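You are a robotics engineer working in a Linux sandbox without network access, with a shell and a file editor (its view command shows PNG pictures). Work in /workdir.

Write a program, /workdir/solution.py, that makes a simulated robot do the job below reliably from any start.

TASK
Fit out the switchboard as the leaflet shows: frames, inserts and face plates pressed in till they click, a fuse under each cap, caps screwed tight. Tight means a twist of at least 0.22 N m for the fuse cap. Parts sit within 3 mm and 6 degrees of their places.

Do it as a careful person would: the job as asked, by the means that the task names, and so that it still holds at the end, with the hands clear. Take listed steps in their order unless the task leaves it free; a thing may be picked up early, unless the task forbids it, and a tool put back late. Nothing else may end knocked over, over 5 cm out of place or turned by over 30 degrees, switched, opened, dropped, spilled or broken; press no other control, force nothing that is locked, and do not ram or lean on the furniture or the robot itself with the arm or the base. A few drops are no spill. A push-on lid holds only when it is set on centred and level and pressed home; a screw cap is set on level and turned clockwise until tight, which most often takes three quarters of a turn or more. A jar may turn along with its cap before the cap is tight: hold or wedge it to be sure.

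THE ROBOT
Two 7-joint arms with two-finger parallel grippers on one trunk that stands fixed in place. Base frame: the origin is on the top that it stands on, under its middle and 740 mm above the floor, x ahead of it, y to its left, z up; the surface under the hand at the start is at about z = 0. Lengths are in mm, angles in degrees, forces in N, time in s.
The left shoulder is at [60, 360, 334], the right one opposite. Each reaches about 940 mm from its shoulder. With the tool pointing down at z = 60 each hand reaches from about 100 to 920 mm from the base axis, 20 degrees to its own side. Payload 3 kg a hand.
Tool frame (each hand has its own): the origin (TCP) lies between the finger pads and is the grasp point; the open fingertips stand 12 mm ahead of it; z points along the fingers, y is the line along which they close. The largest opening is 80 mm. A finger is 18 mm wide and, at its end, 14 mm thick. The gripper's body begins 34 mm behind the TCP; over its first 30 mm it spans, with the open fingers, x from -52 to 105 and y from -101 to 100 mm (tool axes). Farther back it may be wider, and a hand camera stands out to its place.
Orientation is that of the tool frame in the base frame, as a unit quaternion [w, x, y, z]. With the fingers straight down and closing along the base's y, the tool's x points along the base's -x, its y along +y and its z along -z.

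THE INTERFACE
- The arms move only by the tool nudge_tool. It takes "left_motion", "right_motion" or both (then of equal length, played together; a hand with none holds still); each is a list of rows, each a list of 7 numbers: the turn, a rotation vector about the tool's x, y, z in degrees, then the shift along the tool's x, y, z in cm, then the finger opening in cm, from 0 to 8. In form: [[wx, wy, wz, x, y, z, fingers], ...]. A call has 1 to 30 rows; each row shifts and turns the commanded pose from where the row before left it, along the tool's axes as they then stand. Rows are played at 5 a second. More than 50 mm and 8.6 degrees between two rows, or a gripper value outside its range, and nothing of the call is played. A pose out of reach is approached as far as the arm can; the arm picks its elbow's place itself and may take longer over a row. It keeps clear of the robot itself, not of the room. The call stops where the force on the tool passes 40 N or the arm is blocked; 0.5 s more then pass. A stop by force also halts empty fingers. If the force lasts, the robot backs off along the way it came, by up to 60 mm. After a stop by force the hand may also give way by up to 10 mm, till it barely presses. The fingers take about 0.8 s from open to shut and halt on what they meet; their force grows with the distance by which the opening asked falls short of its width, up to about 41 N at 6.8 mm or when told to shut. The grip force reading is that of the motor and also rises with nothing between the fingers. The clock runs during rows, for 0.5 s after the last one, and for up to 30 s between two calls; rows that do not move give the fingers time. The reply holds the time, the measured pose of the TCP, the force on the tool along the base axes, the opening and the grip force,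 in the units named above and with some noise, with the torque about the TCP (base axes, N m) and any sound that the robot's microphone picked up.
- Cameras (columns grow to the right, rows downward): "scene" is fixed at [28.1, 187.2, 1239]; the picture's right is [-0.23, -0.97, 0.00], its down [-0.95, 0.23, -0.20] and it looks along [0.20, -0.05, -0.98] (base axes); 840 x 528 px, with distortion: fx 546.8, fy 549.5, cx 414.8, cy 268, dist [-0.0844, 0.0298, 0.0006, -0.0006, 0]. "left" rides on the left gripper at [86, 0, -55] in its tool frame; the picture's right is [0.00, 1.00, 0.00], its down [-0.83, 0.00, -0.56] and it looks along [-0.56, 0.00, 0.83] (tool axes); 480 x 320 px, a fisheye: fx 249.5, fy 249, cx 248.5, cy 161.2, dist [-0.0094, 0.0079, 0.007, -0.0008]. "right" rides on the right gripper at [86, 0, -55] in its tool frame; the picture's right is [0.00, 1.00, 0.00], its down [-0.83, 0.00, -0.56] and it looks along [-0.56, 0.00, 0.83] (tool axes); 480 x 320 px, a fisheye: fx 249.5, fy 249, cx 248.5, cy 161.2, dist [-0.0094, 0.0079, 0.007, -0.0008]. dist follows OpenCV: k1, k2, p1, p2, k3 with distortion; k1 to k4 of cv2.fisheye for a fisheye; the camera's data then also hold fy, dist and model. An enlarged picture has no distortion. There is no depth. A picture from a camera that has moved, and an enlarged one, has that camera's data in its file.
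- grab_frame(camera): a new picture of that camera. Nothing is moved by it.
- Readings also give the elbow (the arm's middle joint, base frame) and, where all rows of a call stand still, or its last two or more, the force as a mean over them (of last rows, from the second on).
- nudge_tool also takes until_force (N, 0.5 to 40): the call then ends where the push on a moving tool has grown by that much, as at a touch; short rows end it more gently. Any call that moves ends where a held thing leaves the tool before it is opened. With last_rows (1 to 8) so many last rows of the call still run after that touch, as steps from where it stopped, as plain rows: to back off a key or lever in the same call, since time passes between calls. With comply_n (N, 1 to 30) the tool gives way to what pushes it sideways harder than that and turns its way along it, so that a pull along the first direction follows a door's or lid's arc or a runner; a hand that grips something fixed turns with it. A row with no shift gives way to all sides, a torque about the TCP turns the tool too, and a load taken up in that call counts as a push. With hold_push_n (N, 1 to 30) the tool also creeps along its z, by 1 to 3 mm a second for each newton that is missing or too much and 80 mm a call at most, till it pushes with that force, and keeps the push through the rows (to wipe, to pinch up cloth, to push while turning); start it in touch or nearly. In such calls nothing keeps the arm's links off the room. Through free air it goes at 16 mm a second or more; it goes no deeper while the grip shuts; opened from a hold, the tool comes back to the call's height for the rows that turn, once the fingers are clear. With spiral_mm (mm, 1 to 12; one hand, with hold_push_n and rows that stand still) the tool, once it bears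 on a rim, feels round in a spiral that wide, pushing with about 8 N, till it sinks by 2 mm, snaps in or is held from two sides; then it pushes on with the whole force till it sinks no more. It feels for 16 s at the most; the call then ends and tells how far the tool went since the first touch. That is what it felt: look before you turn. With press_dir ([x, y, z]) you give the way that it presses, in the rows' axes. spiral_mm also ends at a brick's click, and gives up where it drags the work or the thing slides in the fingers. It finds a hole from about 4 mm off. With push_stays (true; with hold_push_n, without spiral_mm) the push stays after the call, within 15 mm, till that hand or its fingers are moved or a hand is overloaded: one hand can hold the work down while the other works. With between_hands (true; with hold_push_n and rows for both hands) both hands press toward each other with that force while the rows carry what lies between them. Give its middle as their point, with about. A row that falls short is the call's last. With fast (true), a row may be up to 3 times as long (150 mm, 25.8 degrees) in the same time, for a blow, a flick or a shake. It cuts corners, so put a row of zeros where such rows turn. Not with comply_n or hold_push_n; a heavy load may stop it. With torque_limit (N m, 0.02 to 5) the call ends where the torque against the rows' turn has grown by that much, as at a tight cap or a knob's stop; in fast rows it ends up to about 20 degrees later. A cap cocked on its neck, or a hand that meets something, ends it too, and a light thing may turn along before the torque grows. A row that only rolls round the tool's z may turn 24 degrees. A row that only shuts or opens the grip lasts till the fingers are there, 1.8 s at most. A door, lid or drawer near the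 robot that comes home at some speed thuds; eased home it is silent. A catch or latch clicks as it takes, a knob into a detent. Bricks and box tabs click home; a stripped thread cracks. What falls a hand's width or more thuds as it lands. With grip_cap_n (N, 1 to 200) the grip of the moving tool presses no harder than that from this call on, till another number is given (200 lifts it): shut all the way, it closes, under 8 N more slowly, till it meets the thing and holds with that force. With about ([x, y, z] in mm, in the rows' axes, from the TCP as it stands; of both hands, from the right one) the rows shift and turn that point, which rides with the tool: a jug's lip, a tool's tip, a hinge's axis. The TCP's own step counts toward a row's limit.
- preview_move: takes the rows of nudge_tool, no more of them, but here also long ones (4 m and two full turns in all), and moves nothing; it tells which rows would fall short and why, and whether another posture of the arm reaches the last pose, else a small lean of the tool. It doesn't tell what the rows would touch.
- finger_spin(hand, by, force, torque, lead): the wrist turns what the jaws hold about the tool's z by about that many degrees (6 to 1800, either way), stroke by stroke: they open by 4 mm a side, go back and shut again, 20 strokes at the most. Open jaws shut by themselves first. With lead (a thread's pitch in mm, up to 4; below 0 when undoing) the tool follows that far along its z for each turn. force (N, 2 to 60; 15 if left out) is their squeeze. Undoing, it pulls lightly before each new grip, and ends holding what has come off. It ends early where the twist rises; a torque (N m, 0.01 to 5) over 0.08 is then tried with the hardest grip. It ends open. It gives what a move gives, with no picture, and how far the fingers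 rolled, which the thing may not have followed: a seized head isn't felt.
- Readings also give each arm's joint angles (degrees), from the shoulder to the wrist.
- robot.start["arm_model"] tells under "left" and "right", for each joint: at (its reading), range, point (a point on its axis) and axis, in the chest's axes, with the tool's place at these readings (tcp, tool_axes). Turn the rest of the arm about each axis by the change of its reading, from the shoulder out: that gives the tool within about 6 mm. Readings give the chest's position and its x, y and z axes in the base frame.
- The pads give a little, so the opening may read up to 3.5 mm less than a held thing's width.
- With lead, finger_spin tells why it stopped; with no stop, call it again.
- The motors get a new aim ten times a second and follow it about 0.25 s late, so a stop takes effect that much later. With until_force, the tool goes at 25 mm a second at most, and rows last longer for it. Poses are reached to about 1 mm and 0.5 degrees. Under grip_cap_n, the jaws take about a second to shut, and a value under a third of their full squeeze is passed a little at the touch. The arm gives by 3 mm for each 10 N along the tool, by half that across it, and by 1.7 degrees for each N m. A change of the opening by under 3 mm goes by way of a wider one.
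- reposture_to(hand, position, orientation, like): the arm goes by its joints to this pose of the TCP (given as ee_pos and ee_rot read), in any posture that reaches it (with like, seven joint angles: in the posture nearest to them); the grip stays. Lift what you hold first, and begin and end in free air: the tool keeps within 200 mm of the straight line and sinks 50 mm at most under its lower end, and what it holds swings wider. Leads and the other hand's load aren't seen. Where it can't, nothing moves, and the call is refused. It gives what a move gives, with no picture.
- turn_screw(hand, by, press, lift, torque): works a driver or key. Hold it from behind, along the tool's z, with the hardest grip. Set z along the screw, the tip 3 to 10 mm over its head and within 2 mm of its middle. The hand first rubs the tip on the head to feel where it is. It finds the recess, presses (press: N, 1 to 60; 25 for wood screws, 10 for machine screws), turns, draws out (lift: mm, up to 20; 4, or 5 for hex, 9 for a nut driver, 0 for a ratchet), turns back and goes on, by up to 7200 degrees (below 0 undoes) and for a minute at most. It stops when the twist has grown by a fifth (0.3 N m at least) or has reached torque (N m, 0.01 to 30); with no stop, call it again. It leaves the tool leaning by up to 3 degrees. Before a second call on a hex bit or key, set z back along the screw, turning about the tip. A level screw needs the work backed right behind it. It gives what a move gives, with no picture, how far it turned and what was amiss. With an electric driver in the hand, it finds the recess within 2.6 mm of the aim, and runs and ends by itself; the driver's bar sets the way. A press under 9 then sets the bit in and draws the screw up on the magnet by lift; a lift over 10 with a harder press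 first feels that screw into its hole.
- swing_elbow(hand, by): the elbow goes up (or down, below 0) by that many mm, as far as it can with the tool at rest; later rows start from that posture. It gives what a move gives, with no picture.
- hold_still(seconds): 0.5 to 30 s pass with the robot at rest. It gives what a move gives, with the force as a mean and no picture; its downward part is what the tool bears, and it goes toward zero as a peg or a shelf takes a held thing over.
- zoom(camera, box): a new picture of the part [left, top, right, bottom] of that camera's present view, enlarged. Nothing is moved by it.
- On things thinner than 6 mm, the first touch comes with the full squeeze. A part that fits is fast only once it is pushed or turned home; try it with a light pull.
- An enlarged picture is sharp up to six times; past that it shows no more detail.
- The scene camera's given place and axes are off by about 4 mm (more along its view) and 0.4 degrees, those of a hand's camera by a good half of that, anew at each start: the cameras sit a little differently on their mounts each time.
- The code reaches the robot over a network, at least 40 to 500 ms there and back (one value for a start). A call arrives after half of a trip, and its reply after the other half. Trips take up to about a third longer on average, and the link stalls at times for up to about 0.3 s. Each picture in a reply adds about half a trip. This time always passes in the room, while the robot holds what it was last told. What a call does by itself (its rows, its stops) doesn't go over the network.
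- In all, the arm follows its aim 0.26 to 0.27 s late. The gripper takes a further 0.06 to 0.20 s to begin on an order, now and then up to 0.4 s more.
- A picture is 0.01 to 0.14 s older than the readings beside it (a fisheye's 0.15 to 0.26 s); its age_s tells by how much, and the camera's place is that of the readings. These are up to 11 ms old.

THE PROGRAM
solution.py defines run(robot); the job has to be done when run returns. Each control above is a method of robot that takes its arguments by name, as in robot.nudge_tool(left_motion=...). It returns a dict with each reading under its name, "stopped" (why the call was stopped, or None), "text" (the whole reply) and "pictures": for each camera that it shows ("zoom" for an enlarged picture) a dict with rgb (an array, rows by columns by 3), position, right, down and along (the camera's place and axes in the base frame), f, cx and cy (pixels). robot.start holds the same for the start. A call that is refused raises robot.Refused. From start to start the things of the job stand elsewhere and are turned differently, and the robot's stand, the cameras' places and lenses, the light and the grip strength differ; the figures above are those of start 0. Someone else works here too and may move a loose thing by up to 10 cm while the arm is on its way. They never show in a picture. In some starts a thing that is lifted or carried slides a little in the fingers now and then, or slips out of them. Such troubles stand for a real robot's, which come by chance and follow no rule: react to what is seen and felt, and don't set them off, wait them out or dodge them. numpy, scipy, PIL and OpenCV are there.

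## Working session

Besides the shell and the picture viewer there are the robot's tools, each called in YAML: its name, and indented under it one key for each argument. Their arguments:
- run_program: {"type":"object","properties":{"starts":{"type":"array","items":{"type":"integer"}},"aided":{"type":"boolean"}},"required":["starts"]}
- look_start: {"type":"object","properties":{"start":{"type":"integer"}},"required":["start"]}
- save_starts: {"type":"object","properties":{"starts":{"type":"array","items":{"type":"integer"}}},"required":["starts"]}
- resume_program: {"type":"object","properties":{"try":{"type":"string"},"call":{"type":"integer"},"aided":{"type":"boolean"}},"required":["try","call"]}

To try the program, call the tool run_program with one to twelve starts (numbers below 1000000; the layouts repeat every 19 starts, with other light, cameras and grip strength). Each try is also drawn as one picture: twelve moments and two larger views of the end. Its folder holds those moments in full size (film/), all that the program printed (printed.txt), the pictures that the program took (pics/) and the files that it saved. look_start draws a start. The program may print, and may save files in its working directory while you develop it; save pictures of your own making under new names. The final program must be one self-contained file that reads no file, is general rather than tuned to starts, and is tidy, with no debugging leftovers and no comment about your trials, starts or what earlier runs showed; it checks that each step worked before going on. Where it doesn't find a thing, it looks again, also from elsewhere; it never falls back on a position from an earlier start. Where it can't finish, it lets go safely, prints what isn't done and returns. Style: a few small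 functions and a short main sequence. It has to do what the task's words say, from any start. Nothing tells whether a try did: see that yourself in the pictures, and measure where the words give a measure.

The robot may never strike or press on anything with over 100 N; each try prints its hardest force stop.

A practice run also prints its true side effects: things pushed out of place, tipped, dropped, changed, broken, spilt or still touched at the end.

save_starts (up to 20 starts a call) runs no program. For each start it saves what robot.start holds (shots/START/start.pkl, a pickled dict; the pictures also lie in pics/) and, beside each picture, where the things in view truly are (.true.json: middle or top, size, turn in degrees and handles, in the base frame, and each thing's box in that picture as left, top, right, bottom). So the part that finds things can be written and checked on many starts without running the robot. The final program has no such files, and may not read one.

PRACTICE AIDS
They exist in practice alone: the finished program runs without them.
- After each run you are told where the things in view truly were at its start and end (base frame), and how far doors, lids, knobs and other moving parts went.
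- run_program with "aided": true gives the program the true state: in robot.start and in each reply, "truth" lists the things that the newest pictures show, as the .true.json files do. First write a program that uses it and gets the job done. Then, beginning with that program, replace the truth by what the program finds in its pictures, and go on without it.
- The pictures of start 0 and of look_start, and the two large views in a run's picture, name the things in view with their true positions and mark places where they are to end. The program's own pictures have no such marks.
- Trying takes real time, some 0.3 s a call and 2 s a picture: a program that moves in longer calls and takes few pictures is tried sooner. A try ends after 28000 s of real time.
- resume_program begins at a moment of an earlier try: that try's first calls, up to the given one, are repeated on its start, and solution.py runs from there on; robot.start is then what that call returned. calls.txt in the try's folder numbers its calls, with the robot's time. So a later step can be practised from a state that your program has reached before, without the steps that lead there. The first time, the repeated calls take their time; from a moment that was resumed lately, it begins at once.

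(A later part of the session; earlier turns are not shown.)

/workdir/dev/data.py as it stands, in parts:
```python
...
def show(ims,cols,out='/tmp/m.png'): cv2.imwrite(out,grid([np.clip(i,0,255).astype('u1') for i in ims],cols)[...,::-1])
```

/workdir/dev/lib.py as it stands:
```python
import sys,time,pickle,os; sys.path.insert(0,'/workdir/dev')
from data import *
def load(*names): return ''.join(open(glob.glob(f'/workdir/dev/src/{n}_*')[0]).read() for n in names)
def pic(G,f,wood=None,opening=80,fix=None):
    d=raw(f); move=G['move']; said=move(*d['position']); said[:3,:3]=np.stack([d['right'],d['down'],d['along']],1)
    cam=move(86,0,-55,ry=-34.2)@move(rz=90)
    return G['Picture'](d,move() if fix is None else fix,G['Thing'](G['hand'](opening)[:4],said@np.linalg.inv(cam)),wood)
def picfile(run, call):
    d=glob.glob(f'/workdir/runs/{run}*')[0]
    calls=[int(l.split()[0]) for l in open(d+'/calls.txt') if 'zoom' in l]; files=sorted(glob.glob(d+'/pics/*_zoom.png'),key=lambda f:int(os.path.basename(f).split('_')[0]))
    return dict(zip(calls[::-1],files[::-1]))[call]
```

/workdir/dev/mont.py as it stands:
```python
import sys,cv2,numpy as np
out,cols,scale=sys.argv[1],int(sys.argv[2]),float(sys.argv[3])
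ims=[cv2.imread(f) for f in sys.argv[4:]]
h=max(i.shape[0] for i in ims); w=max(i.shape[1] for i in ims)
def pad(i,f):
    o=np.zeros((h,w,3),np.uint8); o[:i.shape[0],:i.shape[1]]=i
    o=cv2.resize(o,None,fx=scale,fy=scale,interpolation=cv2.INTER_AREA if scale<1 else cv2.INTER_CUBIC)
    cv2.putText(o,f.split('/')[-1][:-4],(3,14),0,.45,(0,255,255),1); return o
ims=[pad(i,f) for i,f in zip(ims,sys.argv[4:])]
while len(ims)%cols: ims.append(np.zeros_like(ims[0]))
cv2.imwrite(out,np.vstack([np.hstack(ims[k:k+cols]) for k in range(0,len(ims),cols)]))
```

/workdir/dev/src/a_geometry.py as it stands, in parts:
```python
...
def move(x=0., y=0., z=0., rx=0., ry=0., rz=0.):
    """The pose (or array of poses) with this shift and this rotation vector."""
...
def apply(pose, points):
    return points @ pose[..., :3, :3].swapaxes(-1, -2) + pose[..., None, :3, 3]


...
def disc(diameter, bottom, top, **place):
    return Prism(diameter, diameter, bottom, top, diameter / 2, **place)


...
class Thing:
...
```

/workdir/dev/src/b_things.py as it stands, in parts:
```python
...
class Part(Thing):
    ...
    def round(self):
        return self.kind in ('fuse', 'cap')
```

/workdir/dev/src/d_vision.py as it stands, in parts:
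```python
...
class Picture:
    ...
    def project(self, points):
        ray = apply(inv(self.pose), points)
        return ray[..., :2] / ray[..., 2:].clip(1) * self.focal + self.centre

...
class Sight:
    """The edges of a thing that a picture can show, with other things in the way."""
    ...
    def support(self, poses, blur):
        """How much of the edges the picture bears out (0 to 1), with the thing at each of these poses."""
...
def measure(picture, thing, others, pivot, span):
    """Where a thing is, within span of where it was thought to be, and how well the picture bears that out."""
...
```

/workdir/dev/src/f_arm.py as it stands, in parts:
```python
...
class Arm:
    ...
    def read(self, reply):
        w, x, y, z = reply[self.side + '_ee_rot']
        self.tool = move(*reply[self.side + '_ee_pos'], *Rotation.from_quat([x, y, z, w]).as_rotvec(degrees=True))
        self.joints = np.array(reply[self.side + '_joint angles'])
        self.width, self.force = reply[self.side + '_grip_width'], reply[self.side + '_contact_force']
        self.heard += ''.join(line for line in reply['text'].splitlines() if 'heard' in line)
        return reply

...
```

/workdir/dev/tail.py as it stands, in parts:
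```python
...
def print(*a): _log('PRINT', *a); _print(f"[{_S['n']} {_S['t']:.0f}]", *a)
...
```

```bash
cd /workdir; grep -n STEP runs/035_start8/log.txt; dev/log 035_start8 115 185 "  look|rel \[-?[0-9][0-9]" | cut -c1-175
```

```text
12:[ 53  111.0] STEP fuse [377.7  64.3  24. ]
34:[ 99  211.2] STEP fuse [301.7  64.   24. ]
49:[119  251.3] STEP cap [377.7  64.3  34. ]
115 nudge_ l spiral=3 rel [0.4 -0.8 3.9] F [-1.0, -0.6, 1.4] w 11.0 row 5: it sank and bears again, or went: [0.0, 0.7, -21.0]
116 nudge_ l until_=8 rel [0.4 -0.8 3.9] F [-0.4, 0.3, 1.1] w 11.0 row 3: F changed by as much as was
117 nudge_ l rel [0.4 -0.8 3.9] F [0.6, -0.5, -0.1] w 19.1 
119 measure fuse [0.2 1.11 -0. 0. 0. -0.] sup 0.64
119 STEP cap [377.7 64.3 34.]
121 found cap [206. 10.7 0. 0. 0. 0.] score 0.69 [0.16 0.25 -0.2 -0.04 nan]
121 grasp left cost 3 w 34 46 ready z [0. -0. -1.] hover 55 [53. 7. 12. 159. -6. 14. -94.]
125 measure cap [2.03 1.12 -0. 0. -0. -0.] sup 0.62
127 nudge_ l until_=5 [209.2, 11.9, 25.9] F [0.8, -0.5, -0.2] w 45.9 
133 measure cap [-2.52 -0.03 -0. -0. -0. 0.] sup 0.45
133 measure cap [-0. -0.16 0.03 0. 4.47 -0.] sup 0.50
133 measure cap [-3.03 -0.18 1.85 0.09 3.54 0.03] sup 0.66
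133 seat [0.3 0.31 -0. 0.02 -0. 0.24] level 60.3
134 repost l rel [0.8 -0. 14.1] F [0.9, -0.1, -0.3] w 33.2 
135 repost l rel [-0.1 0.4 9.8] F [1.4, -0.9, 0.6] w 33.2 
136 nudge_ l until_=8 rel [-0.1 0.4 9.8] F [-0.7, 0.1, 1.4] w 33.2 row 4: F changed by as much as was
139 measure cap [-0.48 -0.18 -0. 0. 0. 0.01] sup 0.67
139 seat [0.31 0.36 0.01 0.02 0. 0.19] level 60.4
140 repost l rel [-0. -0.2 14.2] F [-0.8, 0.4, -0.5] w 33.2 
141 repost l rel [0.1 -0.1 9.9] F [-0.5, -0.8, -0.1] w 33.2 
142 nudge_ l until_=8 rel [0.2 -0.1 9.8] F [-0.4, 0.0, 0.5] w 33.2 row 4: F changed by as much as was
145 measure cap [-0.73 -0.24 -0. 0.01 0. 0.01] sup 0.67
145 seat [0.34 0.42 0.01 0.02 -0. 0.21] level 60.4
146 repost l rel [0.5 -0. 14.2] F [-0.5, -0.1, -0.3] w 33.2 
147 repost l rel [0.1 -0.1 10.] F [0.0, 0.8, -0.7] w 33.2 
148 nudge_ l until_=8 rel [0.1 -0.1 9.8] F [-0.3, 0.9, 0.6] w 33.2 row 4: F changed by as much as was
149 PRINT the cap does not go in; trying again
151 repost l rel [20.1 700.5 21.3] F [0.9, 0.4, -0.8] w 33.2 
152 measure cap [0.67 -0.15 -0. 0. 0. 0.] sup 0.61
153 repost l rel [20.1 700.6 5.7] F [0.1, -0.3, -1.0] w 33.2 
154 nudge_ l until_=4 rel [19.9 700.1 -29.] F [0.4, -1.5, 0.2] w 33.2 
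155 nudge_ l until_=3 rel [20.3 700.7 -34.7] F [0.6, -0.8, 0.1] w 33.2 row 8: F changed by as much as was
156 nudge_ l rel [20.3 700.6 -34.7] F [-0.5, 0.1, -0.2] w 41.3 
157 nudge_ l rel [21. 699.2 19.2] F [0.1, 0.1, -1.0] w 41.3 
157 set down [400.6 764.9 -0.6 -0.3 0.1 90.2]
161 found cap [210. -184.3 0. 0. 0. 0.] score 0.73 [0.24 0.29 -0.41 0.01 nan]
161 grasp left cost 3 w 34 46 ready z [0. -0. -1.] hover 55 [65. 27. 9. 124. -9. 30. -100.]
165 measure cap [-0.69 0.28 -0. -0. -0. 0.] sup 0.65
167 nudge_ l until_=5 [209.1, -182.6, 25.3] F [0.1, -0.5, 0.4] w 46.1 
173 measure cap [-3.07 -0.32 0. 0.01 0.01 0.02] sup 0.48
173 measure cap [-0.03 -0.34 1.86 0.02 -13.45 0.03] sup 0.53
173 seat [0.23 0.42 0.01 0.04 0.02 -0.07] level 60.2
174 repost l rel [0.3 -0. 14.2] F [-0.1, 0.0, -0.4] w 32.7 
175 repost l rel [0.2 -0.7 13.2] F [-1.8, 1.3, 10.8] w 32.7 
176 nudge_ l spiral=3 rel [-1.1 -1.2 6.5] F [-0.2, 0.0, 0.5] w 32.7 row 5: it sank and bears again, or went: [-1.3, -0.6, -6.5]
177 nudge_ l until_=8 rel [-0.9 -1.6 6.5] F [0.0, 0.1, 1.1] w 32.7 row 4: F changed by as much as was
178 finger l by=1800 rel [-0.3 -0.4 10.3] F [0.2, 0.7, -0.1] w 50.2 fingers rolled: 1040.0 strokes: 7
179 finger l by=1800 rel [-7.7 -6.3 18.1] F [-0.3, -0.3, 0.2] w 0.0 the grip shut on nothing fingers rolled: 140.0 strokes: 2
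180 finger l by=1800 rel [-7.7 -6.3 18.1] F [0.5, -0.9, 0.8] w 0.0 the jaws are shut, and hold nothin fingers rolled: 0.0 strokes: 0
180 PRINT the cap does not get tight; trying again
184 found cap [399.5 766. 0. 0. 0. 0.] score 0.63 [0.21 0.28 -0.37 -0. -0.08]
184 grasp left cost 3 w 34 46 ready z [0. 0. -1.] hover 55 [-45. 23. -5. 131. 4. 26. -128.]
```

```bash
cd /workdir; python dev/mont.py /tmp/m.png 3 0.62 runs/035_start4/o106*cap* runs/035_start4/o114*cap* runs/035_start4/o122*cap* runs/035_start8/o125*cap* $(ls runs/035_start8/o133*cap* | head -1) $(ls runs/035_start8/o173*cap* | tail -1)
```

```text
(no output)
```

View /tmp/m.png

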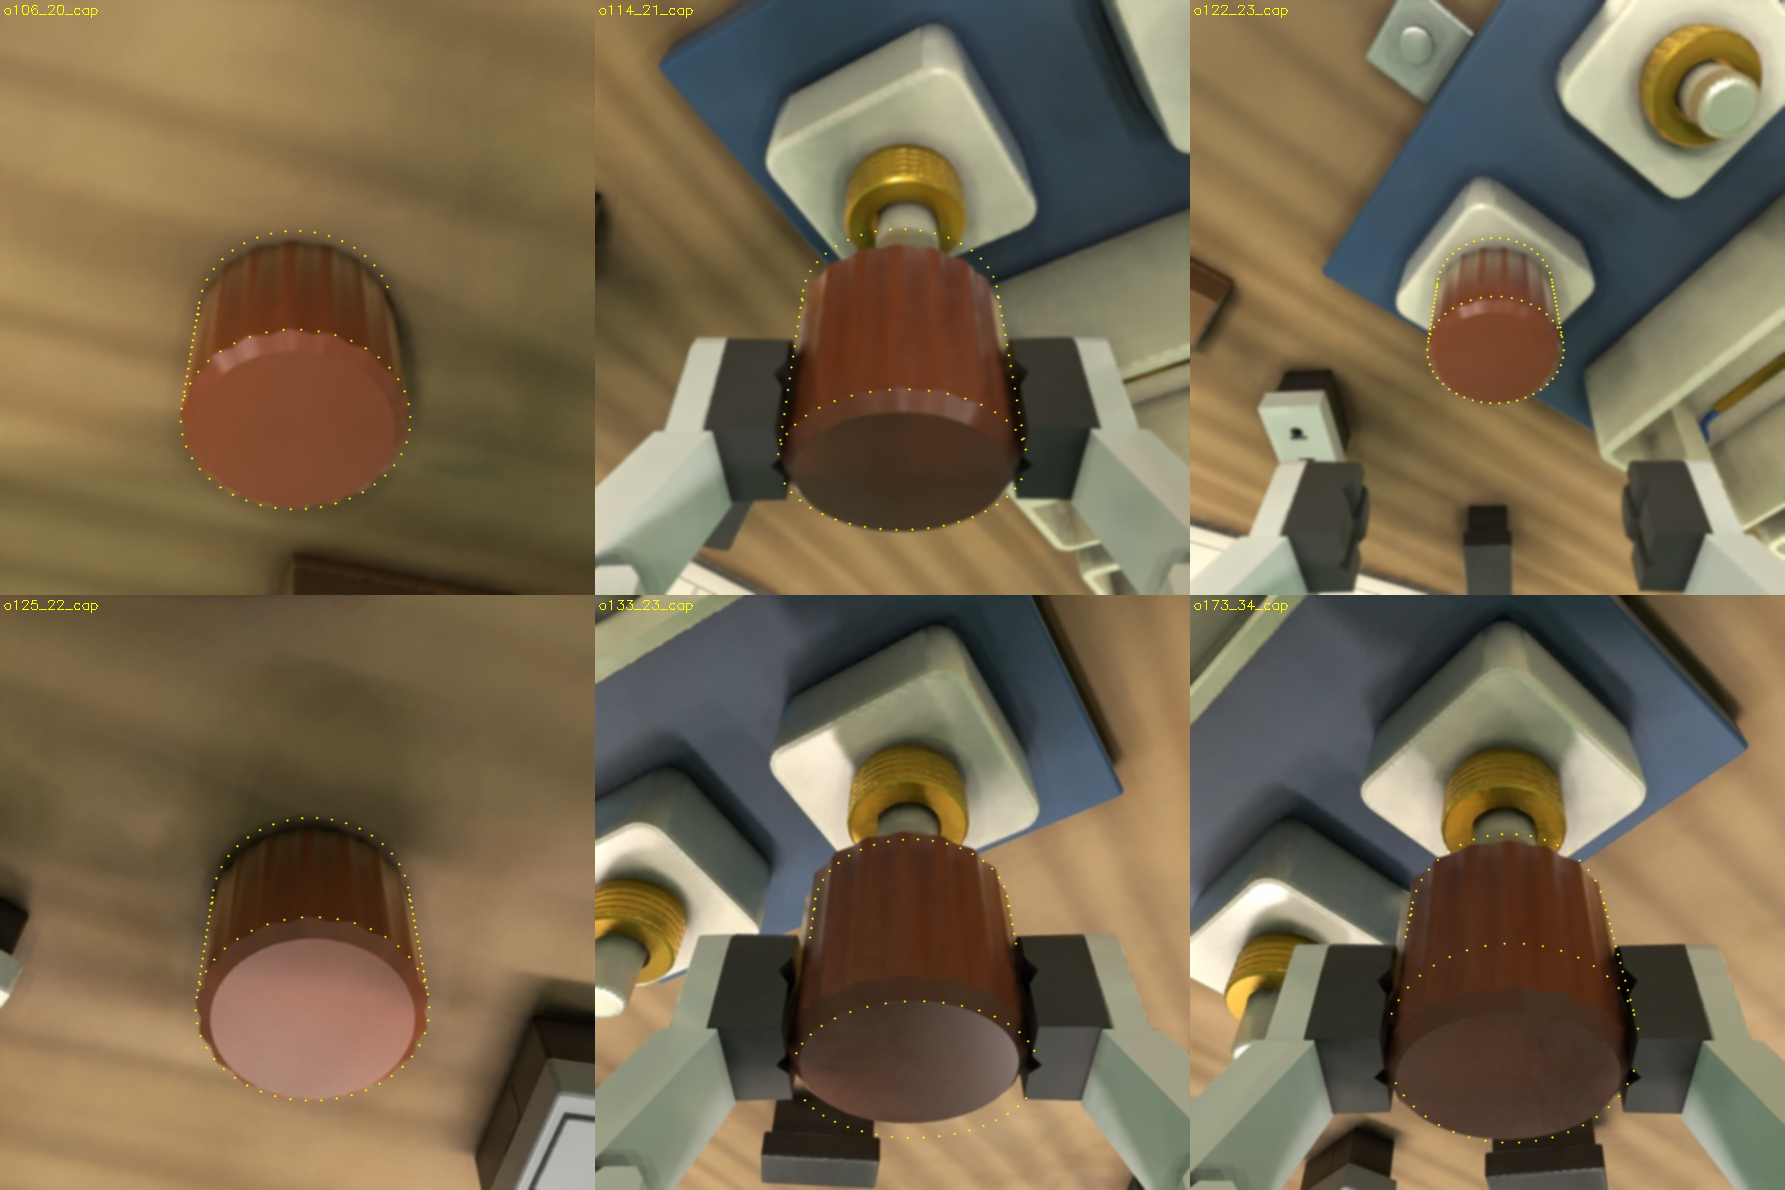

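```bash
cd /workdir; cat dev/fitshape.py; grep -h "calibrated" runs/035_start{1,4,8}/log.txt; grep -h "measure cap" runs/035_start1/log.txt; dev/log 035_start1 56 92 "  look|rel \[-?[0-9][0-9]" | cut -c1-175
```

```text
from lib import *
exec(load(*'abcde'))
import glob, json
from scipy.optimize import least_squares
def fit(shape, views, free, spread=(3,3,3,1,1,1)):
    # views: list of (picture, pose); free: list of (prism indices, field)
    shape=list(shape)
    for it in range(3):
        A=[];B=[]
        for k,(p,pose) in enumerate(views):
            sh=tuple(shape); s=Sight(p,Thing(sh,pose)); c=np.median(apply(pose,s.points),0)
            pose=settle([s],[pose],move(*c),spread)@pose; views[k]=p,pose
            pix,w=s.match(pose,.8); r=dot(s.pixels(pose)-pix,s.across)/s.scale; w=w/np.sqrt(1+(r/.3)**2)
            proj=lambda pts,P: dot(p.project(apply(P,pts))-pix,s.across)/s.scale
            J=np.array([(proj(s.points,move(*c)@move(*d)@move(*-c)@pose)-r)/1e-3 for d in np.eye(6)*1e-3]).T
            cols=[]
            for idx,f in free:
                dp=np.zeros_like(s.points)
                for i in idx:
                    q=shape[i]; on=(abs(depth([q._replace(hole=False)],s.points))<.05)
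                    if f=='length': dp[on,0]=np.sign(s.points[on,0]-q.x)*.5*(abs(s.points[on,0]-q.x)>q.length/2-q.radius-.1)
                    if f=='width': dp[on,1]=np.sign(s.points[on,1]-q.y)*.5*(abs(s.points[on,1]-q.y)>q.width/2-q.radius-.1)
                    if f=='top': dp[on&(abs(s.points[:,2]-q.top)<.05),2]=1
                    if f=='bottom': dp[on&(abs(s.points[:,2]-q.bottom)<.05),2]=1
                cols.append((proj(s.points+1e-3*dp,pose)-r)/1e-3)
            C=np.array(cols).T*w[:,None]; J=J*w[:,None]; r=r*w
            J=np.vstack([J,np.diag(.3/np.array(spread))]); C=np.vstack([C,np.zeros((6,len(free)))]); r=np.r_[r,np.zeros(6)]
            Q=np.linalg.qr(J)[0]; A.append(C-Q@(Q.T@C)); B.append(r-Q@(Q.T@r))
        A=np.vstack(A+[np.eye(len(free))*.3]); B=np.r_[np.concatenate(B),np.zeros(len(free))]
        x=-np.linalg.lstsq(A,B,rcond=None)[0]
        for (idx,f),d in zip(free,x):
            for i in idx: shape[i]=shape[i]._replace(**{f:round(float(getattr(shape[i],f)+d),2)})
        print([(i[0],f,getattr(shape[i[0]],f)) for i,f in free])
    return tuple(shape)
if __name__=='__main__':
  d=pickle.load(open('runs/027_start2/state00.pkl','rb')); board=Thing(BOARD,d['fixed'][5][1])
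  views=[]
  for n in (37,40,46,49,51,56,59,61,65,73):
    p=pic(globals(),f'runs/021_start2/pics/{n:03d}_zoom.png',np.array([.35,.4]))
    views.append((p,measure(p,board,(),board.pose,(8,8,6,.3,.3,.6))[0]))
  free=[((0,),'length'),((0,),'width'),((0,),'top'),((0,),'bottom'),((1,7,13),'length'),((1,7,13),'width'),((2,8,14),'length'),((2,8,14),'width'),((1,7,13),'bottom'),((19,22),'length'),((19,22),'width'),((19,22),'top'),((20,21,23,24),'top')]
  sh=fit(BOARD,views,free)
  for p,pose in views:
    c=np.median(apply(pose,Sight(p,Thing(sh,pose)).points),0); piv=p.pose.copy(); piv[:3,3]=c
    print(unmove(inv(piv)@pose@inv(board.pose)@piv).round(2))
[ 37   66.0] calibrated right [-0.16 -3.07  0.23  0.01 -0.03  0.15] [340.3  242.    -0.    -0.    -0.    -0.09]
[ 53   96.8] calibrated left [-3.09 -1.7  -3.62  0.24  0.02 -0.39] [339.79 242.71  -0.    -0.    -0.     0.33]
[ 40   67.7] calibrated right [-0.99 -0.7  -2.63  0.05  0.12  0.25] [340.17 -57.91  -0.     0.     0.    -0.04]
[ 55   96.3] calibrated left [-0.36 -0.13 -1.99  0.    0.23 -0.03] [340.63 -57.18  -0.     0.     0.     0.25]
[ 37   76.1] calibrated right [ 0.24 -2.27  1.24 -0.05  0.06 -0.11] [340.08 242.2    0.     0.    -0.     0.04]
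[ 53  111.0] calibrated left [-2.04  0.15 -2.57  0.08  0.03 -0.16] [339.11 242.23   0.     0.    -0.     0.2 ]
[235  428.8]   measure cap [ 1.47 -1.04 -0.   -0.    0.   -0.  ] sup 0.60
[243  439.1]   measure cap [ 1.07  0.03  0.   -0.   -0.02  0.  ] sup 0.48
[243  439.1]   measure cap [ 0.   -0.09  0.62  0.01 -1.21  0.  ] sup 0.53
[249  444.7]   measure cap [ 0.07 -0.14  0.    0.01  0.02  0.  ] sup 0.49
[249  444.7]   measure cap [-0.01 -0.05  0.14  0.01  1.2   0.  ] sup 0.53
[256  550.4]   measure cap [-1.85 -0.31 -0.   -0.    0.    0.  ] sup 0.62
[262  561.7]   measure cap [ 1.26  3.5  -0.    0.   -0.   -0.  ] sup 0.62
[270  572.8]   measure cap [-3.74 -0.11 -0.    0.01 -0.    0.01] sup 0.47
[270  572.8]   measure cap [ 0.02 -0.02 -0.72  0.    4.55 -0.  ] sup 0.51
[278  668.9]   measure cap [ 0.52  2.1  -0.    0.   -0.   -0.  ] sup 0.72
56 found fuse [378. 11. 0. 0. 0. 0.] score 0.56 [-0.22 -0.11 0.14 0.54 nan]
56 grasp left cost 2 w 12 24 ready z [0. -0. -1.] hover 55 [37. 15. 9. 143. -6. 23. -128.]
59 measure fuse [1.46 1.23 0. 0. -0. -0.] sup 0.49
61 nudge_ l until_=5 [379.1, 12.2, 36.6] F [0.0, 0.2, -0.2] w 23.2 
64 PRINT the fuse is not between the fingers; trying again
67 found fuse [379.5 10.2 0. 0. 0. 0.] score 0.48 [-0.21 -0.11 0.16 0.48 nan]
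67 grasp left cost 1 w 12 24 ready z [0. -0. -1.] hover 55 [41. 15. 6. 142. -4. 23. -100.]
69 measure fuse [-0.22 0.19 0. 0. 0. 0.] sup 0.33
69 PRINT the fuse is not where it was seen; trying again
71 found fuse [379.5 11.2 0. 0. 0. 0.] score 0.51 [-0.22 -0.1 0.18 0.51 nan]
71 grasp left cost 1 w 12 24 ready z [0. -0. -1.] hover 55 [40. 15. 6. 142. -4. 23. -100.]
73 measure fuse [5.53 1.33 0. -0. -0. 0.] sup 0.32
73 PRINT the fuse is not where it was seen; trying again
75 found fuse [378.5 10.2 0. 0. 0. 0.] score 0.48 [-0.23 -0.1 0.14 0.49 nan]
75 grasp left cost 1 w 12 24 ready z [0. -0. -1.] hover 55 [41. 15. 6. 142. -4. 23. -100.]
77 measure fuse [-1.28 0.24 0. 0. 0. 0.] sup 0.33
77 PRINT the fuse is not where it was seen; trying again
79 found fuse [380.5 11.2 0. 0. 0. 0.] score 0.52 [-0.23 -0.1 0.14 0.49 nan]
79 grasp left cost 1 w 12 24 ready z [0. -0. -1.] hover 55 [40. 15. 7. 142. -4. 23. -100.]
81 measure fuse [-0.03 -0.12 -0. -0. 0. 0.] sup 0.33
81 PRINT the fuse is not where it was seen; trying again
83 found fuse [380.5 11.2 0. 0. 0. 0.] score 0.50 [-0.19 -0.1 0.15 0.5 nan]
83 grasp left cost 1 w 12 24 ready z [0. -0. -1.] hover 55 [40. 15. 7. 142. -4. 23. -100.]
85 measure fuse [-0.61 -0.42 0. -0. 0. 0.] sup 0.33
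85 PRINT the fuse is not where it was seen; trying again
87 found fuse [381.5 11.2 0. 0. 0. 0.] score 0.48 [-0.22 -0.09 0.11 0.47 nan]
87 grasp left cost 1 w 12 24 ready z [0. -0. -1.] hover 55 [40. 15. 7. 142. -4. 23. -100.]
89 measure fuse [2.87 1.07 -0. -0. 0. 0.] sup 0.33
89 PRINT the fuse is not where it was seen; trying again
91 found fuse [353.5 11.2 6. 0. 90. 0.] score 0.48 [-0.11 -0.08 -0.28 0.17 nan]
91 grasp left cost 30 w 36 48 STAGE z [-0. -0. -1.] hover 55 [45. 17. 3. 143. -3. 20. -40.]
```

```bash
cd /workdir; dev/log 035_start1 92 280 "  look|rel \[-?[0-9][0-9]|nudge|repost" | cut -c1-165; cat > /tmp/v.py <<'EOF'
from lib import *
import subprocess
fs=[picfile('035_start1',c) for c in (56,67,91)]+[glob.glob(f'runs/035_start1/o{n}*')[0] for n in ('059','069')]+sorted(glob.glob('runs/035_start1/o09[2-9]*'))[:1]
ims=[]
for k,f in enumerate(fs):
    im=cv2.imread(f)[...,::-1]
    if k<3: im=im[160:320,160:320]
    ims.append(cv2.resize(im,(560,560),interpolation=cv2.INTER_CUBIC))
show(ims,3)
EOF
dev/py /tmp/v.py
```

```text
94 measure fuse [-2.2 0.66 -0. -0. -0. 0.68] sup 0.74
101 measure fuse [-0.89 -0.14 -0. -0.01 0. 0.09] sup 0.56
106 set down [342.4 -39.7 6.2 34.9 84.9 -35.]
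108 found fuse [254. 120. 0. 0. 0. 0.] score 0.72 [-0.22 -0.09 0.29 0.68 nan]
108 grasp right cost 6 w 12 24 ready z [-0. 0. -1.] hover 55 [61. 20. 7. 134. -5. 27. 12.]
112 measure fuse [-0.85 -2.53 -0. 0. -0. -0.] sup 0.80
121 measure fuse [-2.4 -0.51 0. 0.02 0. 0.03] sup 0.61
121 seat [0.02 -0.22 0. 0. -0. 0.24] level 60.2
128 measure fuse [-1.72 -0.98 -0. 0. 0. 0.] sup 0.65
128 STEP fuse [302.8 64.4 24.]
132 found fuse [367.5 -65.1 6. -98.9 44. 98.9] score 0.56 [-0.09 0. -0.1 -0.02 nan]
132 grasp right cost 29 w 36 48 STAGE z [0. 0. -1.] hover 55 [40. 13. 5. 151. -4. 17. 7.]
135 measure fuse [-1.15 -1.48 -0. 0. -0. 2.02] sup 0.68
142 measure fuse [0.54 -0.02 0. 0.01 0. -0.04] sup 0.55
147 set down [502.2 -320.3 5.9 -35.4 84.8 35.2]
149 found fuse [520.9 -301.5 0. 0. 0. 0.] score 0.58 [-0.24 -0.08 0.39 0.8 nan]
149 grasp right cost 2 w 12 24 ready z [-0. 0. -1.] hover 55 [8. 14. -1. 144. 0. 22. -23.]
152 measure fuse [-9.34 -5.63 -0. -0. -0. -0.] sup 0.35
152 PRINT the fuse is not where it was seen; trying again
154 found fuse [521.9 -299.5 0. 0. 0. 0.] score 0.54 [-0.25 -0.06 0.37 0.73 nan]
154 grasp right cost 2 w 12 24 ready z [-0. 0. -1.] hover 55 [9. 14. -1. 144. 1. 22. -23.]
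156 measure fuse [-4.23 -2.77 -0. -0. -0. 0.] sup 0.31
156 PRINT the fuse is not where it was seen; trying again
158 found fuse [520.9 -301.5 0. 0. 0. 0.] score 0.54 [-0.21 -0.07 0.15 0.6 nan]
158 grasp right cost 2 w 12 24 ready z [-0. 0. -1.] hover 55 [8. 14. -1. 144. 0. 22. -23.]
160 measure fuse [-10.46 -5.61 -0. -0. -0. -0.] sup 0.42
165 PRINT the fuse is not between the fingers; trying again
168 found fuse [518.4 -301.2 0. 0. 0. 0.] score 0.59 [-0.23 -0.07 0.31 0.67 nan]
168 grasp right cost 2 w 12 24 ready z [-0. 0. -1.] hover 55 [8. 13. -1. 145. 0. 22. -53.]
170 measure fuse [-4.82 -10.21 -0. 0. 0. -0.] sup 0.48
175 PRINT the fuse is not between the fingers; trying again
178 found fuse [520.4 -301.2 0. 0. 0. 0.] score 0.57 [-0.24 -0.07 0.45 0.77 nan]
178 grasp right cost 4 w 12 24 ready z [0. -0. -1.] hover 55 [-14. 14. 19. 144. -12. 23. -194.]
183 measure fuse [3.68 -1.83 -0. 0. 0. -0.] sup 0.49
188 PRINT the fuse is not between the fingers; trying again
194 found fuse [503. -321.4 6. -37.5 84.2 37.5] score 0.57 [-0.06 -0.06 -0.22 -0.1 nan]
194 grasp right cost 21 w 12 24 STAGE z [-0.33 -0.37 -0.87] hover 55 [21. 26. -8. 125. -16. 56. -23.]
196 measure fuse [-0.82 0.22 -0. -0. 0. -2.71] sup 0.67
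204 measure fuse [1.11 -0.21 0. 0.01 -0. -0.07] sup 0.60
209 set down [561. -240.3 29.8 -0.3 0.1 89.7]
212 found fuse [561. -240.2 0. 0. 0. 0.] score 0.81 [-0.23 -0.05 0.34 0.51 nan]
212 grasp right cost 3 w 12 24 ready z [0. 0. -1.] hover 55 [17. 19. -4. 134. 3. 26. 86.]
215 measure fuse [0.14 0.72 -0. -0. 0. 0.] sup 0.70
224 measure fuse [-0.97 0.11 -0. -0.01 0. -0.] sup 0.58
224 seat [0.15 1. -0. 0.01 -0.03 0.38] level 59.7
230 measure fuse [-0.16 0.71 -0. 0. 0. 0.] sup 0.66
230 STEP cap [378.8 64.8 34.]
232 found cap [225.5 -65.8 0. 0. 0. 0.] score 0.72 [0.19 0.24 -0.45 -0.02 nan]
232 grasp right cost 4 w 34 46 ready z [-0. 0. -1.] hover 55 [46. 2. 14. 167. -3. 11. -12.]
235 measure cap [1.47 -1.04 -0. -0. 0. -0.] sup 0.60
243 measure cap [1.07 0.03 0. -0. -0.02 0.] sup 0.48
243 measure cap [0. -0.09 0.62 0.01 -1.21 0.] sup 0.53
243 seat [-0.48 -0.61 0.01 0. 0.01 -0.09] level 59.2
249 measure cap [0.07 -0.14 0. 0.01 0.02 0.] sup 0.49
249 measure cap [-0.01 -0.05 0.14 0.01 1.2 0.] sup 0.53
249 seat [-0.17 -0.97 -0. -0.01 -0.01 -0.02] level 59.4
253 finger r by=1800 rel [-0.4 0.1 -0.3] F [0.4, -1.3, -0.2] w 51.1 fingers rolled: 1060.0 strokes: 7
254 finger r by=1800 rel [-0.4 0. -0.3] F [0.8, 0.7, 0.0] w 51.2 the twist at the wrist rose to the fingers rolled: 111.0 strokes: 4
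256 measure cap [-1.85 -0.31 -0. -0. 0. 0.] sup 0.62
256 STEP cap [302.8 64.4 34.]
258 found cap [297.5 -190.8 0. 0. 0. 0.] score 0.67 [0.22 0.31 -0.4 -0.03 nan]
258 grasp left cost 8 w 34 46 ready z [0. -0. -1.] hover 55 [61. 31. 5. 116. -5. 33. -35.]
262 measure cap [1.26 3.5 -0. 0. -0. -0.] sup 0.62
270 measure cap [-3.74 -0.11 -0. 0.01 -0. 0.01] sup 0.47
270 measure cap [0.02 -0.02 -0.72 0. 4.55 -0.] sup 0.51
270 seat [-0.99 1.02 0.01 -0. 0. -0.13] level 58.0
275 finger l by=1800 rel [1. -0.7 5.2] F [-0.2, -0.6, 0.4] w 52.0 fingers rolled: 1080.0 strokes: 7
276 finger l by=1800 rel [0.5 -0.5 4.5] F [1.0, 0.3, 0.1] w 51.1 the twist at the wrist rose to the fingers rolled: 1.0 strokes: 2
278 measure cap [0.52 2.1 -0. 0. -0. -0.] sup 0.72
```

View /tmp/m.png

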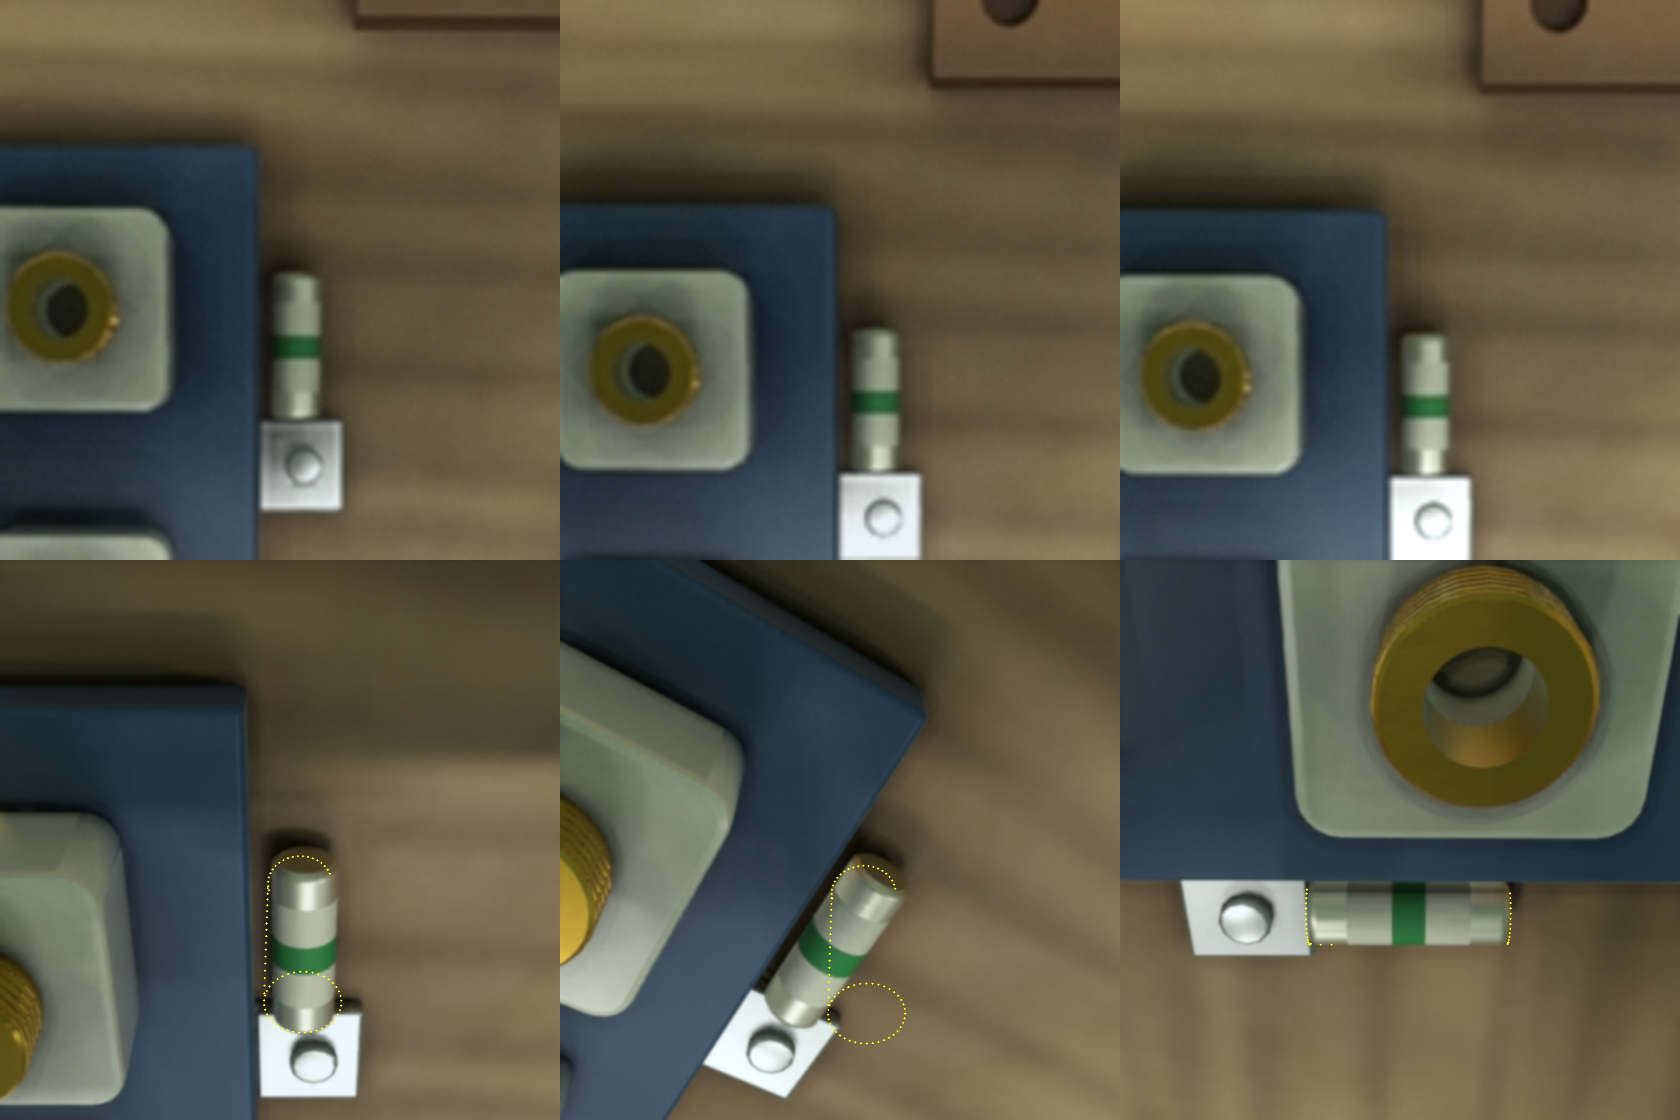

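```bash
cd /workdir; dev/log 035_start1 204 210 "  look" | cut -c1-165; cat > /tmp/fc.py <<'EOF'
from lib import *
exec(load(*'abcde'))
def views(kind):
    out=[]
    for run in ('035_start1','035_start4','035_start8'):
        L=open(f'runs/{run}/log.txt').read().replace('[ ','[').split('\n')
        import re
        fix={m[0]:move(*map(float,m[1].split())) for l in L for m in re.findall(r'calibrated (\w+) \[([^\]]*)\]',l)}
        for k,l in enumerate(L):
            if f'found {kind}' in l and 'ready' in L[k+1]:
                v=list(map(float,re.findall(r'\[([^\]]*)\]',l)[1].split())); side=L[k+1].split('grasp ')[1].split()[0]
                m=next(x for x in L[k+2:] if 'measure' in x); sup=float(m.split('sup')[1])
                if sup>.52:
                    out.append((pic(globals(),picfile(run,int(m[1:].split()[0])),np.array([.35,.4]),46 if kind=='cap' else 24,fix[side]),move(*v)))
    return out
def score(shape,V):
    s=[]
    for p,pose in V:
        t=Thing(shape,pose); po,_=measure(p,t,(),move(*t.middle),(4,4,0,0,0,0)); s.append(Sight(p,Thing(shape,po)).support(po[None],.2)[0])
    return np.array(s)
if __name__=='__main__':
  V=views('cap')[:7]; print(len(V))
  for d1,h,d2,H in [(34,28,30,30),(33.4,28,30,30),(33,28,30,30),(32.4,28,30,30),(33,27.5,30,30),(33,28.5,30,30),(33,28,29.4,30),(33,28,30.6,30),(33,27,29.4,30)]:
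    s=score((disc(d1,0,h),disc(d2,0,H)),V); print(d1,h,d2,H,s.mean().round(3),s)
  V=views('fuse')[:7]; print(len(V))
  for sh in [(disc(12,0,36),),(disc(11.4,0,36),),(disc(11,0,36),),(disc(12,7,29),disc(11.2,0,36)),(disc(12,7,29),disc(11.2,0,35.3),disc(9.6,0,36)),(disc(11.6,0,35),disc(9.6,0,36)),(disc(11.6,0,35.3),)]:
    s=score(sh,V); print([(p.length,p.bottom,p.top) for p in sh],s.mean().round(3),s)
  show([cv2.resize(p.rgb[int(c[1])-110:int(c[1])+110,int(c[0])-110:int(c[0])+110],None,fx=2.4,fy=2.4) for p,pose in V[:3] for c in [p.project(apply(pose,np.array([[0,0,18.]])))[0]]],3)
EOF
dev/py /tmp/fc.py
```

```text
204 measure fuse [1.11 -0.21 0. 0.01 -0. -0.07] sup 0.60
206 nudge_ r until_=4 [560.8, -251.4, 59.8] F [0.4, 1.4, 0.9] w 10.7 row 4: F changed by as much as was
207 nudge_ r until_=3 [560.9, -251.6, 59.6] F [-1.2, -0.8, 1.3] w 10.7 row 2: F changed by as much as was
209 set down [561. -240.3 29.8 -0.3 0.1 89.7]
7
34 28 30 30 0.637 [0.61 0.63 0.55 0.6  0.7  0.72 0.66]
33.4 28 30 30 0.606 [0.58 0.58 0.53 0.59 0.67 0.67 0.63]
33 28 30 30 0.583 [0.56 0.55 0.49 0.56 0.66 0.66 0.6 ]
32.4 28 30 30 0.535 [0.51 0.51 0.45 0.51 0.61 0.62 0.54]
33 27.5 30 30 0.6 [0.58 0.58 0.51 0.57 0.68 0.68 0.61]
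33 28.5 30 30 0.564 [0.54 0.54 0.47 0.53 0.64 0.64 0.58]
33 28 29.4 30 0.558 [0.53 0.52 0.49 0.56 0.61 0.63 0.57]
33 28 30.6 30 0.552 [0.53 0.53 0.48 0.52 0.62 0.62 0.55]
33 27 29.4 30 0.569 [0.54 0.53 0.49 0.56 0.65 0.64 0.56]
6
[(12, 0, 36)] 0.728 [0.8  0.69 0.74 0.73 0.71 0.71]
[(11.4, 0, 36)] 0.699 [0.75 0.68 0.7  0.69 0.68 0.69]
[(11, 0, 36)] 0.655 [0.67 0.62 0.68 0.63 0.68 0.65]
[(12, 7, 29), (11.2, 0, 36)] 0.699 [0.75 0.67 0.7  0.68 0.7  0.7 ]
[(12, 7, 29), (11.2, 0, 35.3), (9.6, 0, 36)] 0.712 [0.74 0.66 0.73 0.72 0.72 0.71]
[(11.6, 0, 35), (9.6, 0, 36)] 0.719 [0.75 0.68 0.73 0.74 0.71 0.7 ]
[(11.6, 0, 35.3)] 0.719 [0.79 0.7  0.73 0.72 0.68 0.71]
```

View /tmp/m.png

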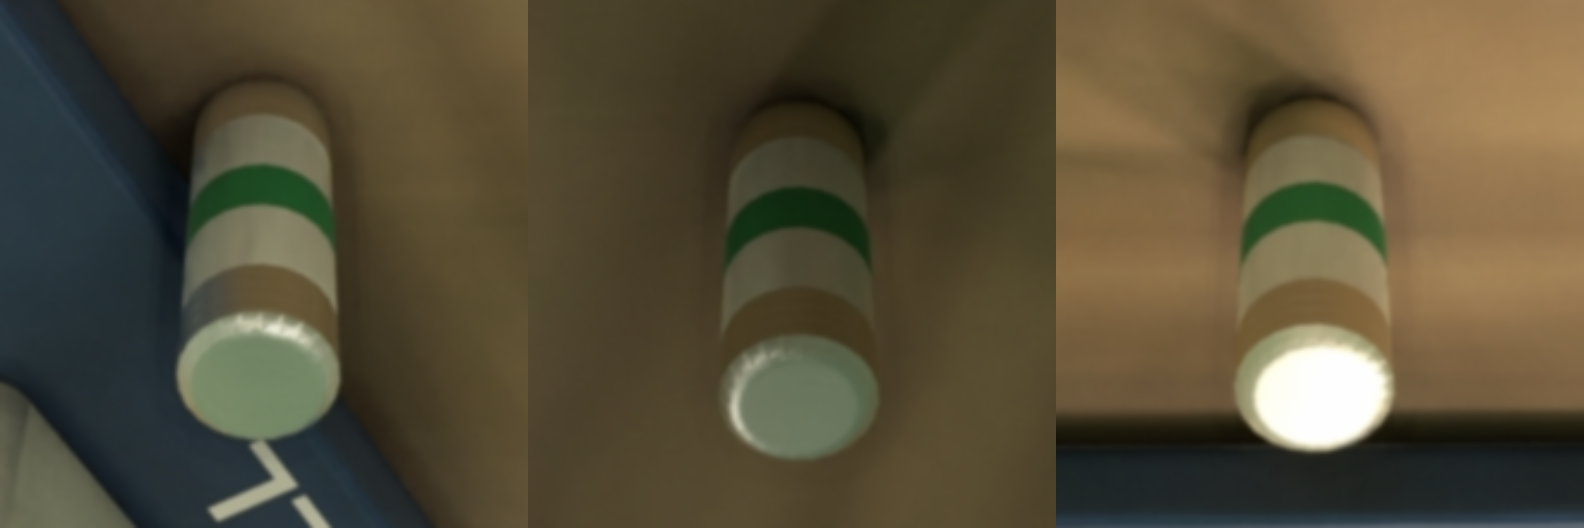

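```bash
cd /workdir; ls; ls dev dev/src; wc -l dev/src/*; cat dev/build dev/log dev/res dev/exp dev/py
```

```text
dev
pics
resume.pkl
runs
shots
solution.py
start0
dev:
__pycache__
ba_board.py
ba_board2.py
ba_parts.py
build
cal2.npy
data.py
ex.py
exp
exphead.py
fit.py
fitshape.py
geo.py
kin.py
lib.py
log
mont.py
py
res
src
tail.py

dev/src:
a_geometry.py
b_things.py
c_kinematics.py
d_vision.py
e_room.py
f_arm.py
g_looking.py
h_handling.py
i_job.py
  157 dev/src/a_geometry.py
   77 dev/src/b_things.py
   79 dev/src/c_kinematics.py
  194 dev/src/d_vision.py
  121 dev/src/e_room.py
  187 dev/src/f_arm.py
  106 dev/src/g_looking.py
  170 dev/src/h_handling.py
  173 dev/src/i_job.py
 1264 total
#!/bin/bash
cd /workdir; cat dev/src/[a-i]_*.py > solution.py; [ "$1" = final ] || cat dev/tail.py >> solution.py; python -m pyflakes solution.py 2>/dev/null; python -c "import solution" && wc -l solution.py
#!/bin/bash
# log RUN FROM TO [grep -v pattern]
cat /workdir/runs/$1*/log.txt | awk -F'[][]' -v a=$2 -v b=$3 '{split($2,c," "); if (c[1]>=a && c[1]<=b) print}' | grep -Ev "${4:-  look}" | sed -E 's/ +/ /g; s/\[ /[/g; s/ \]/]/g; s/^\[([0-9]+) [0-9.]+\]/\1/' | cut -c1-190
#!/bin/bash
# res RUN STEP : prepare resume
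cp /workdir/runs/$1*/state$2.pkl /workdir/resume.pkl; python -c "
import pickle; d=pickle.load(open('/workdir/resume.pkl','rb')); print(d['n'],d['t'])"
#!/bin/bash
cd /workdir; cat dev/src/[a-i]_*.py dev/tail.py dev/exphead.py $1 > solution.py; python -c "import solution" && wc -l solution.py
#!/bin/bash
export PYTHONPATH=/workdir/dev:$PYTHONPATH MALLOC_TRIM_THRESHOLD_=2000000000 MALLOC_MMAP_THRESHOLD_=1000000000 OPENBLAS_NUM_THREADS=1
exec timeout 560 python "$@"
```

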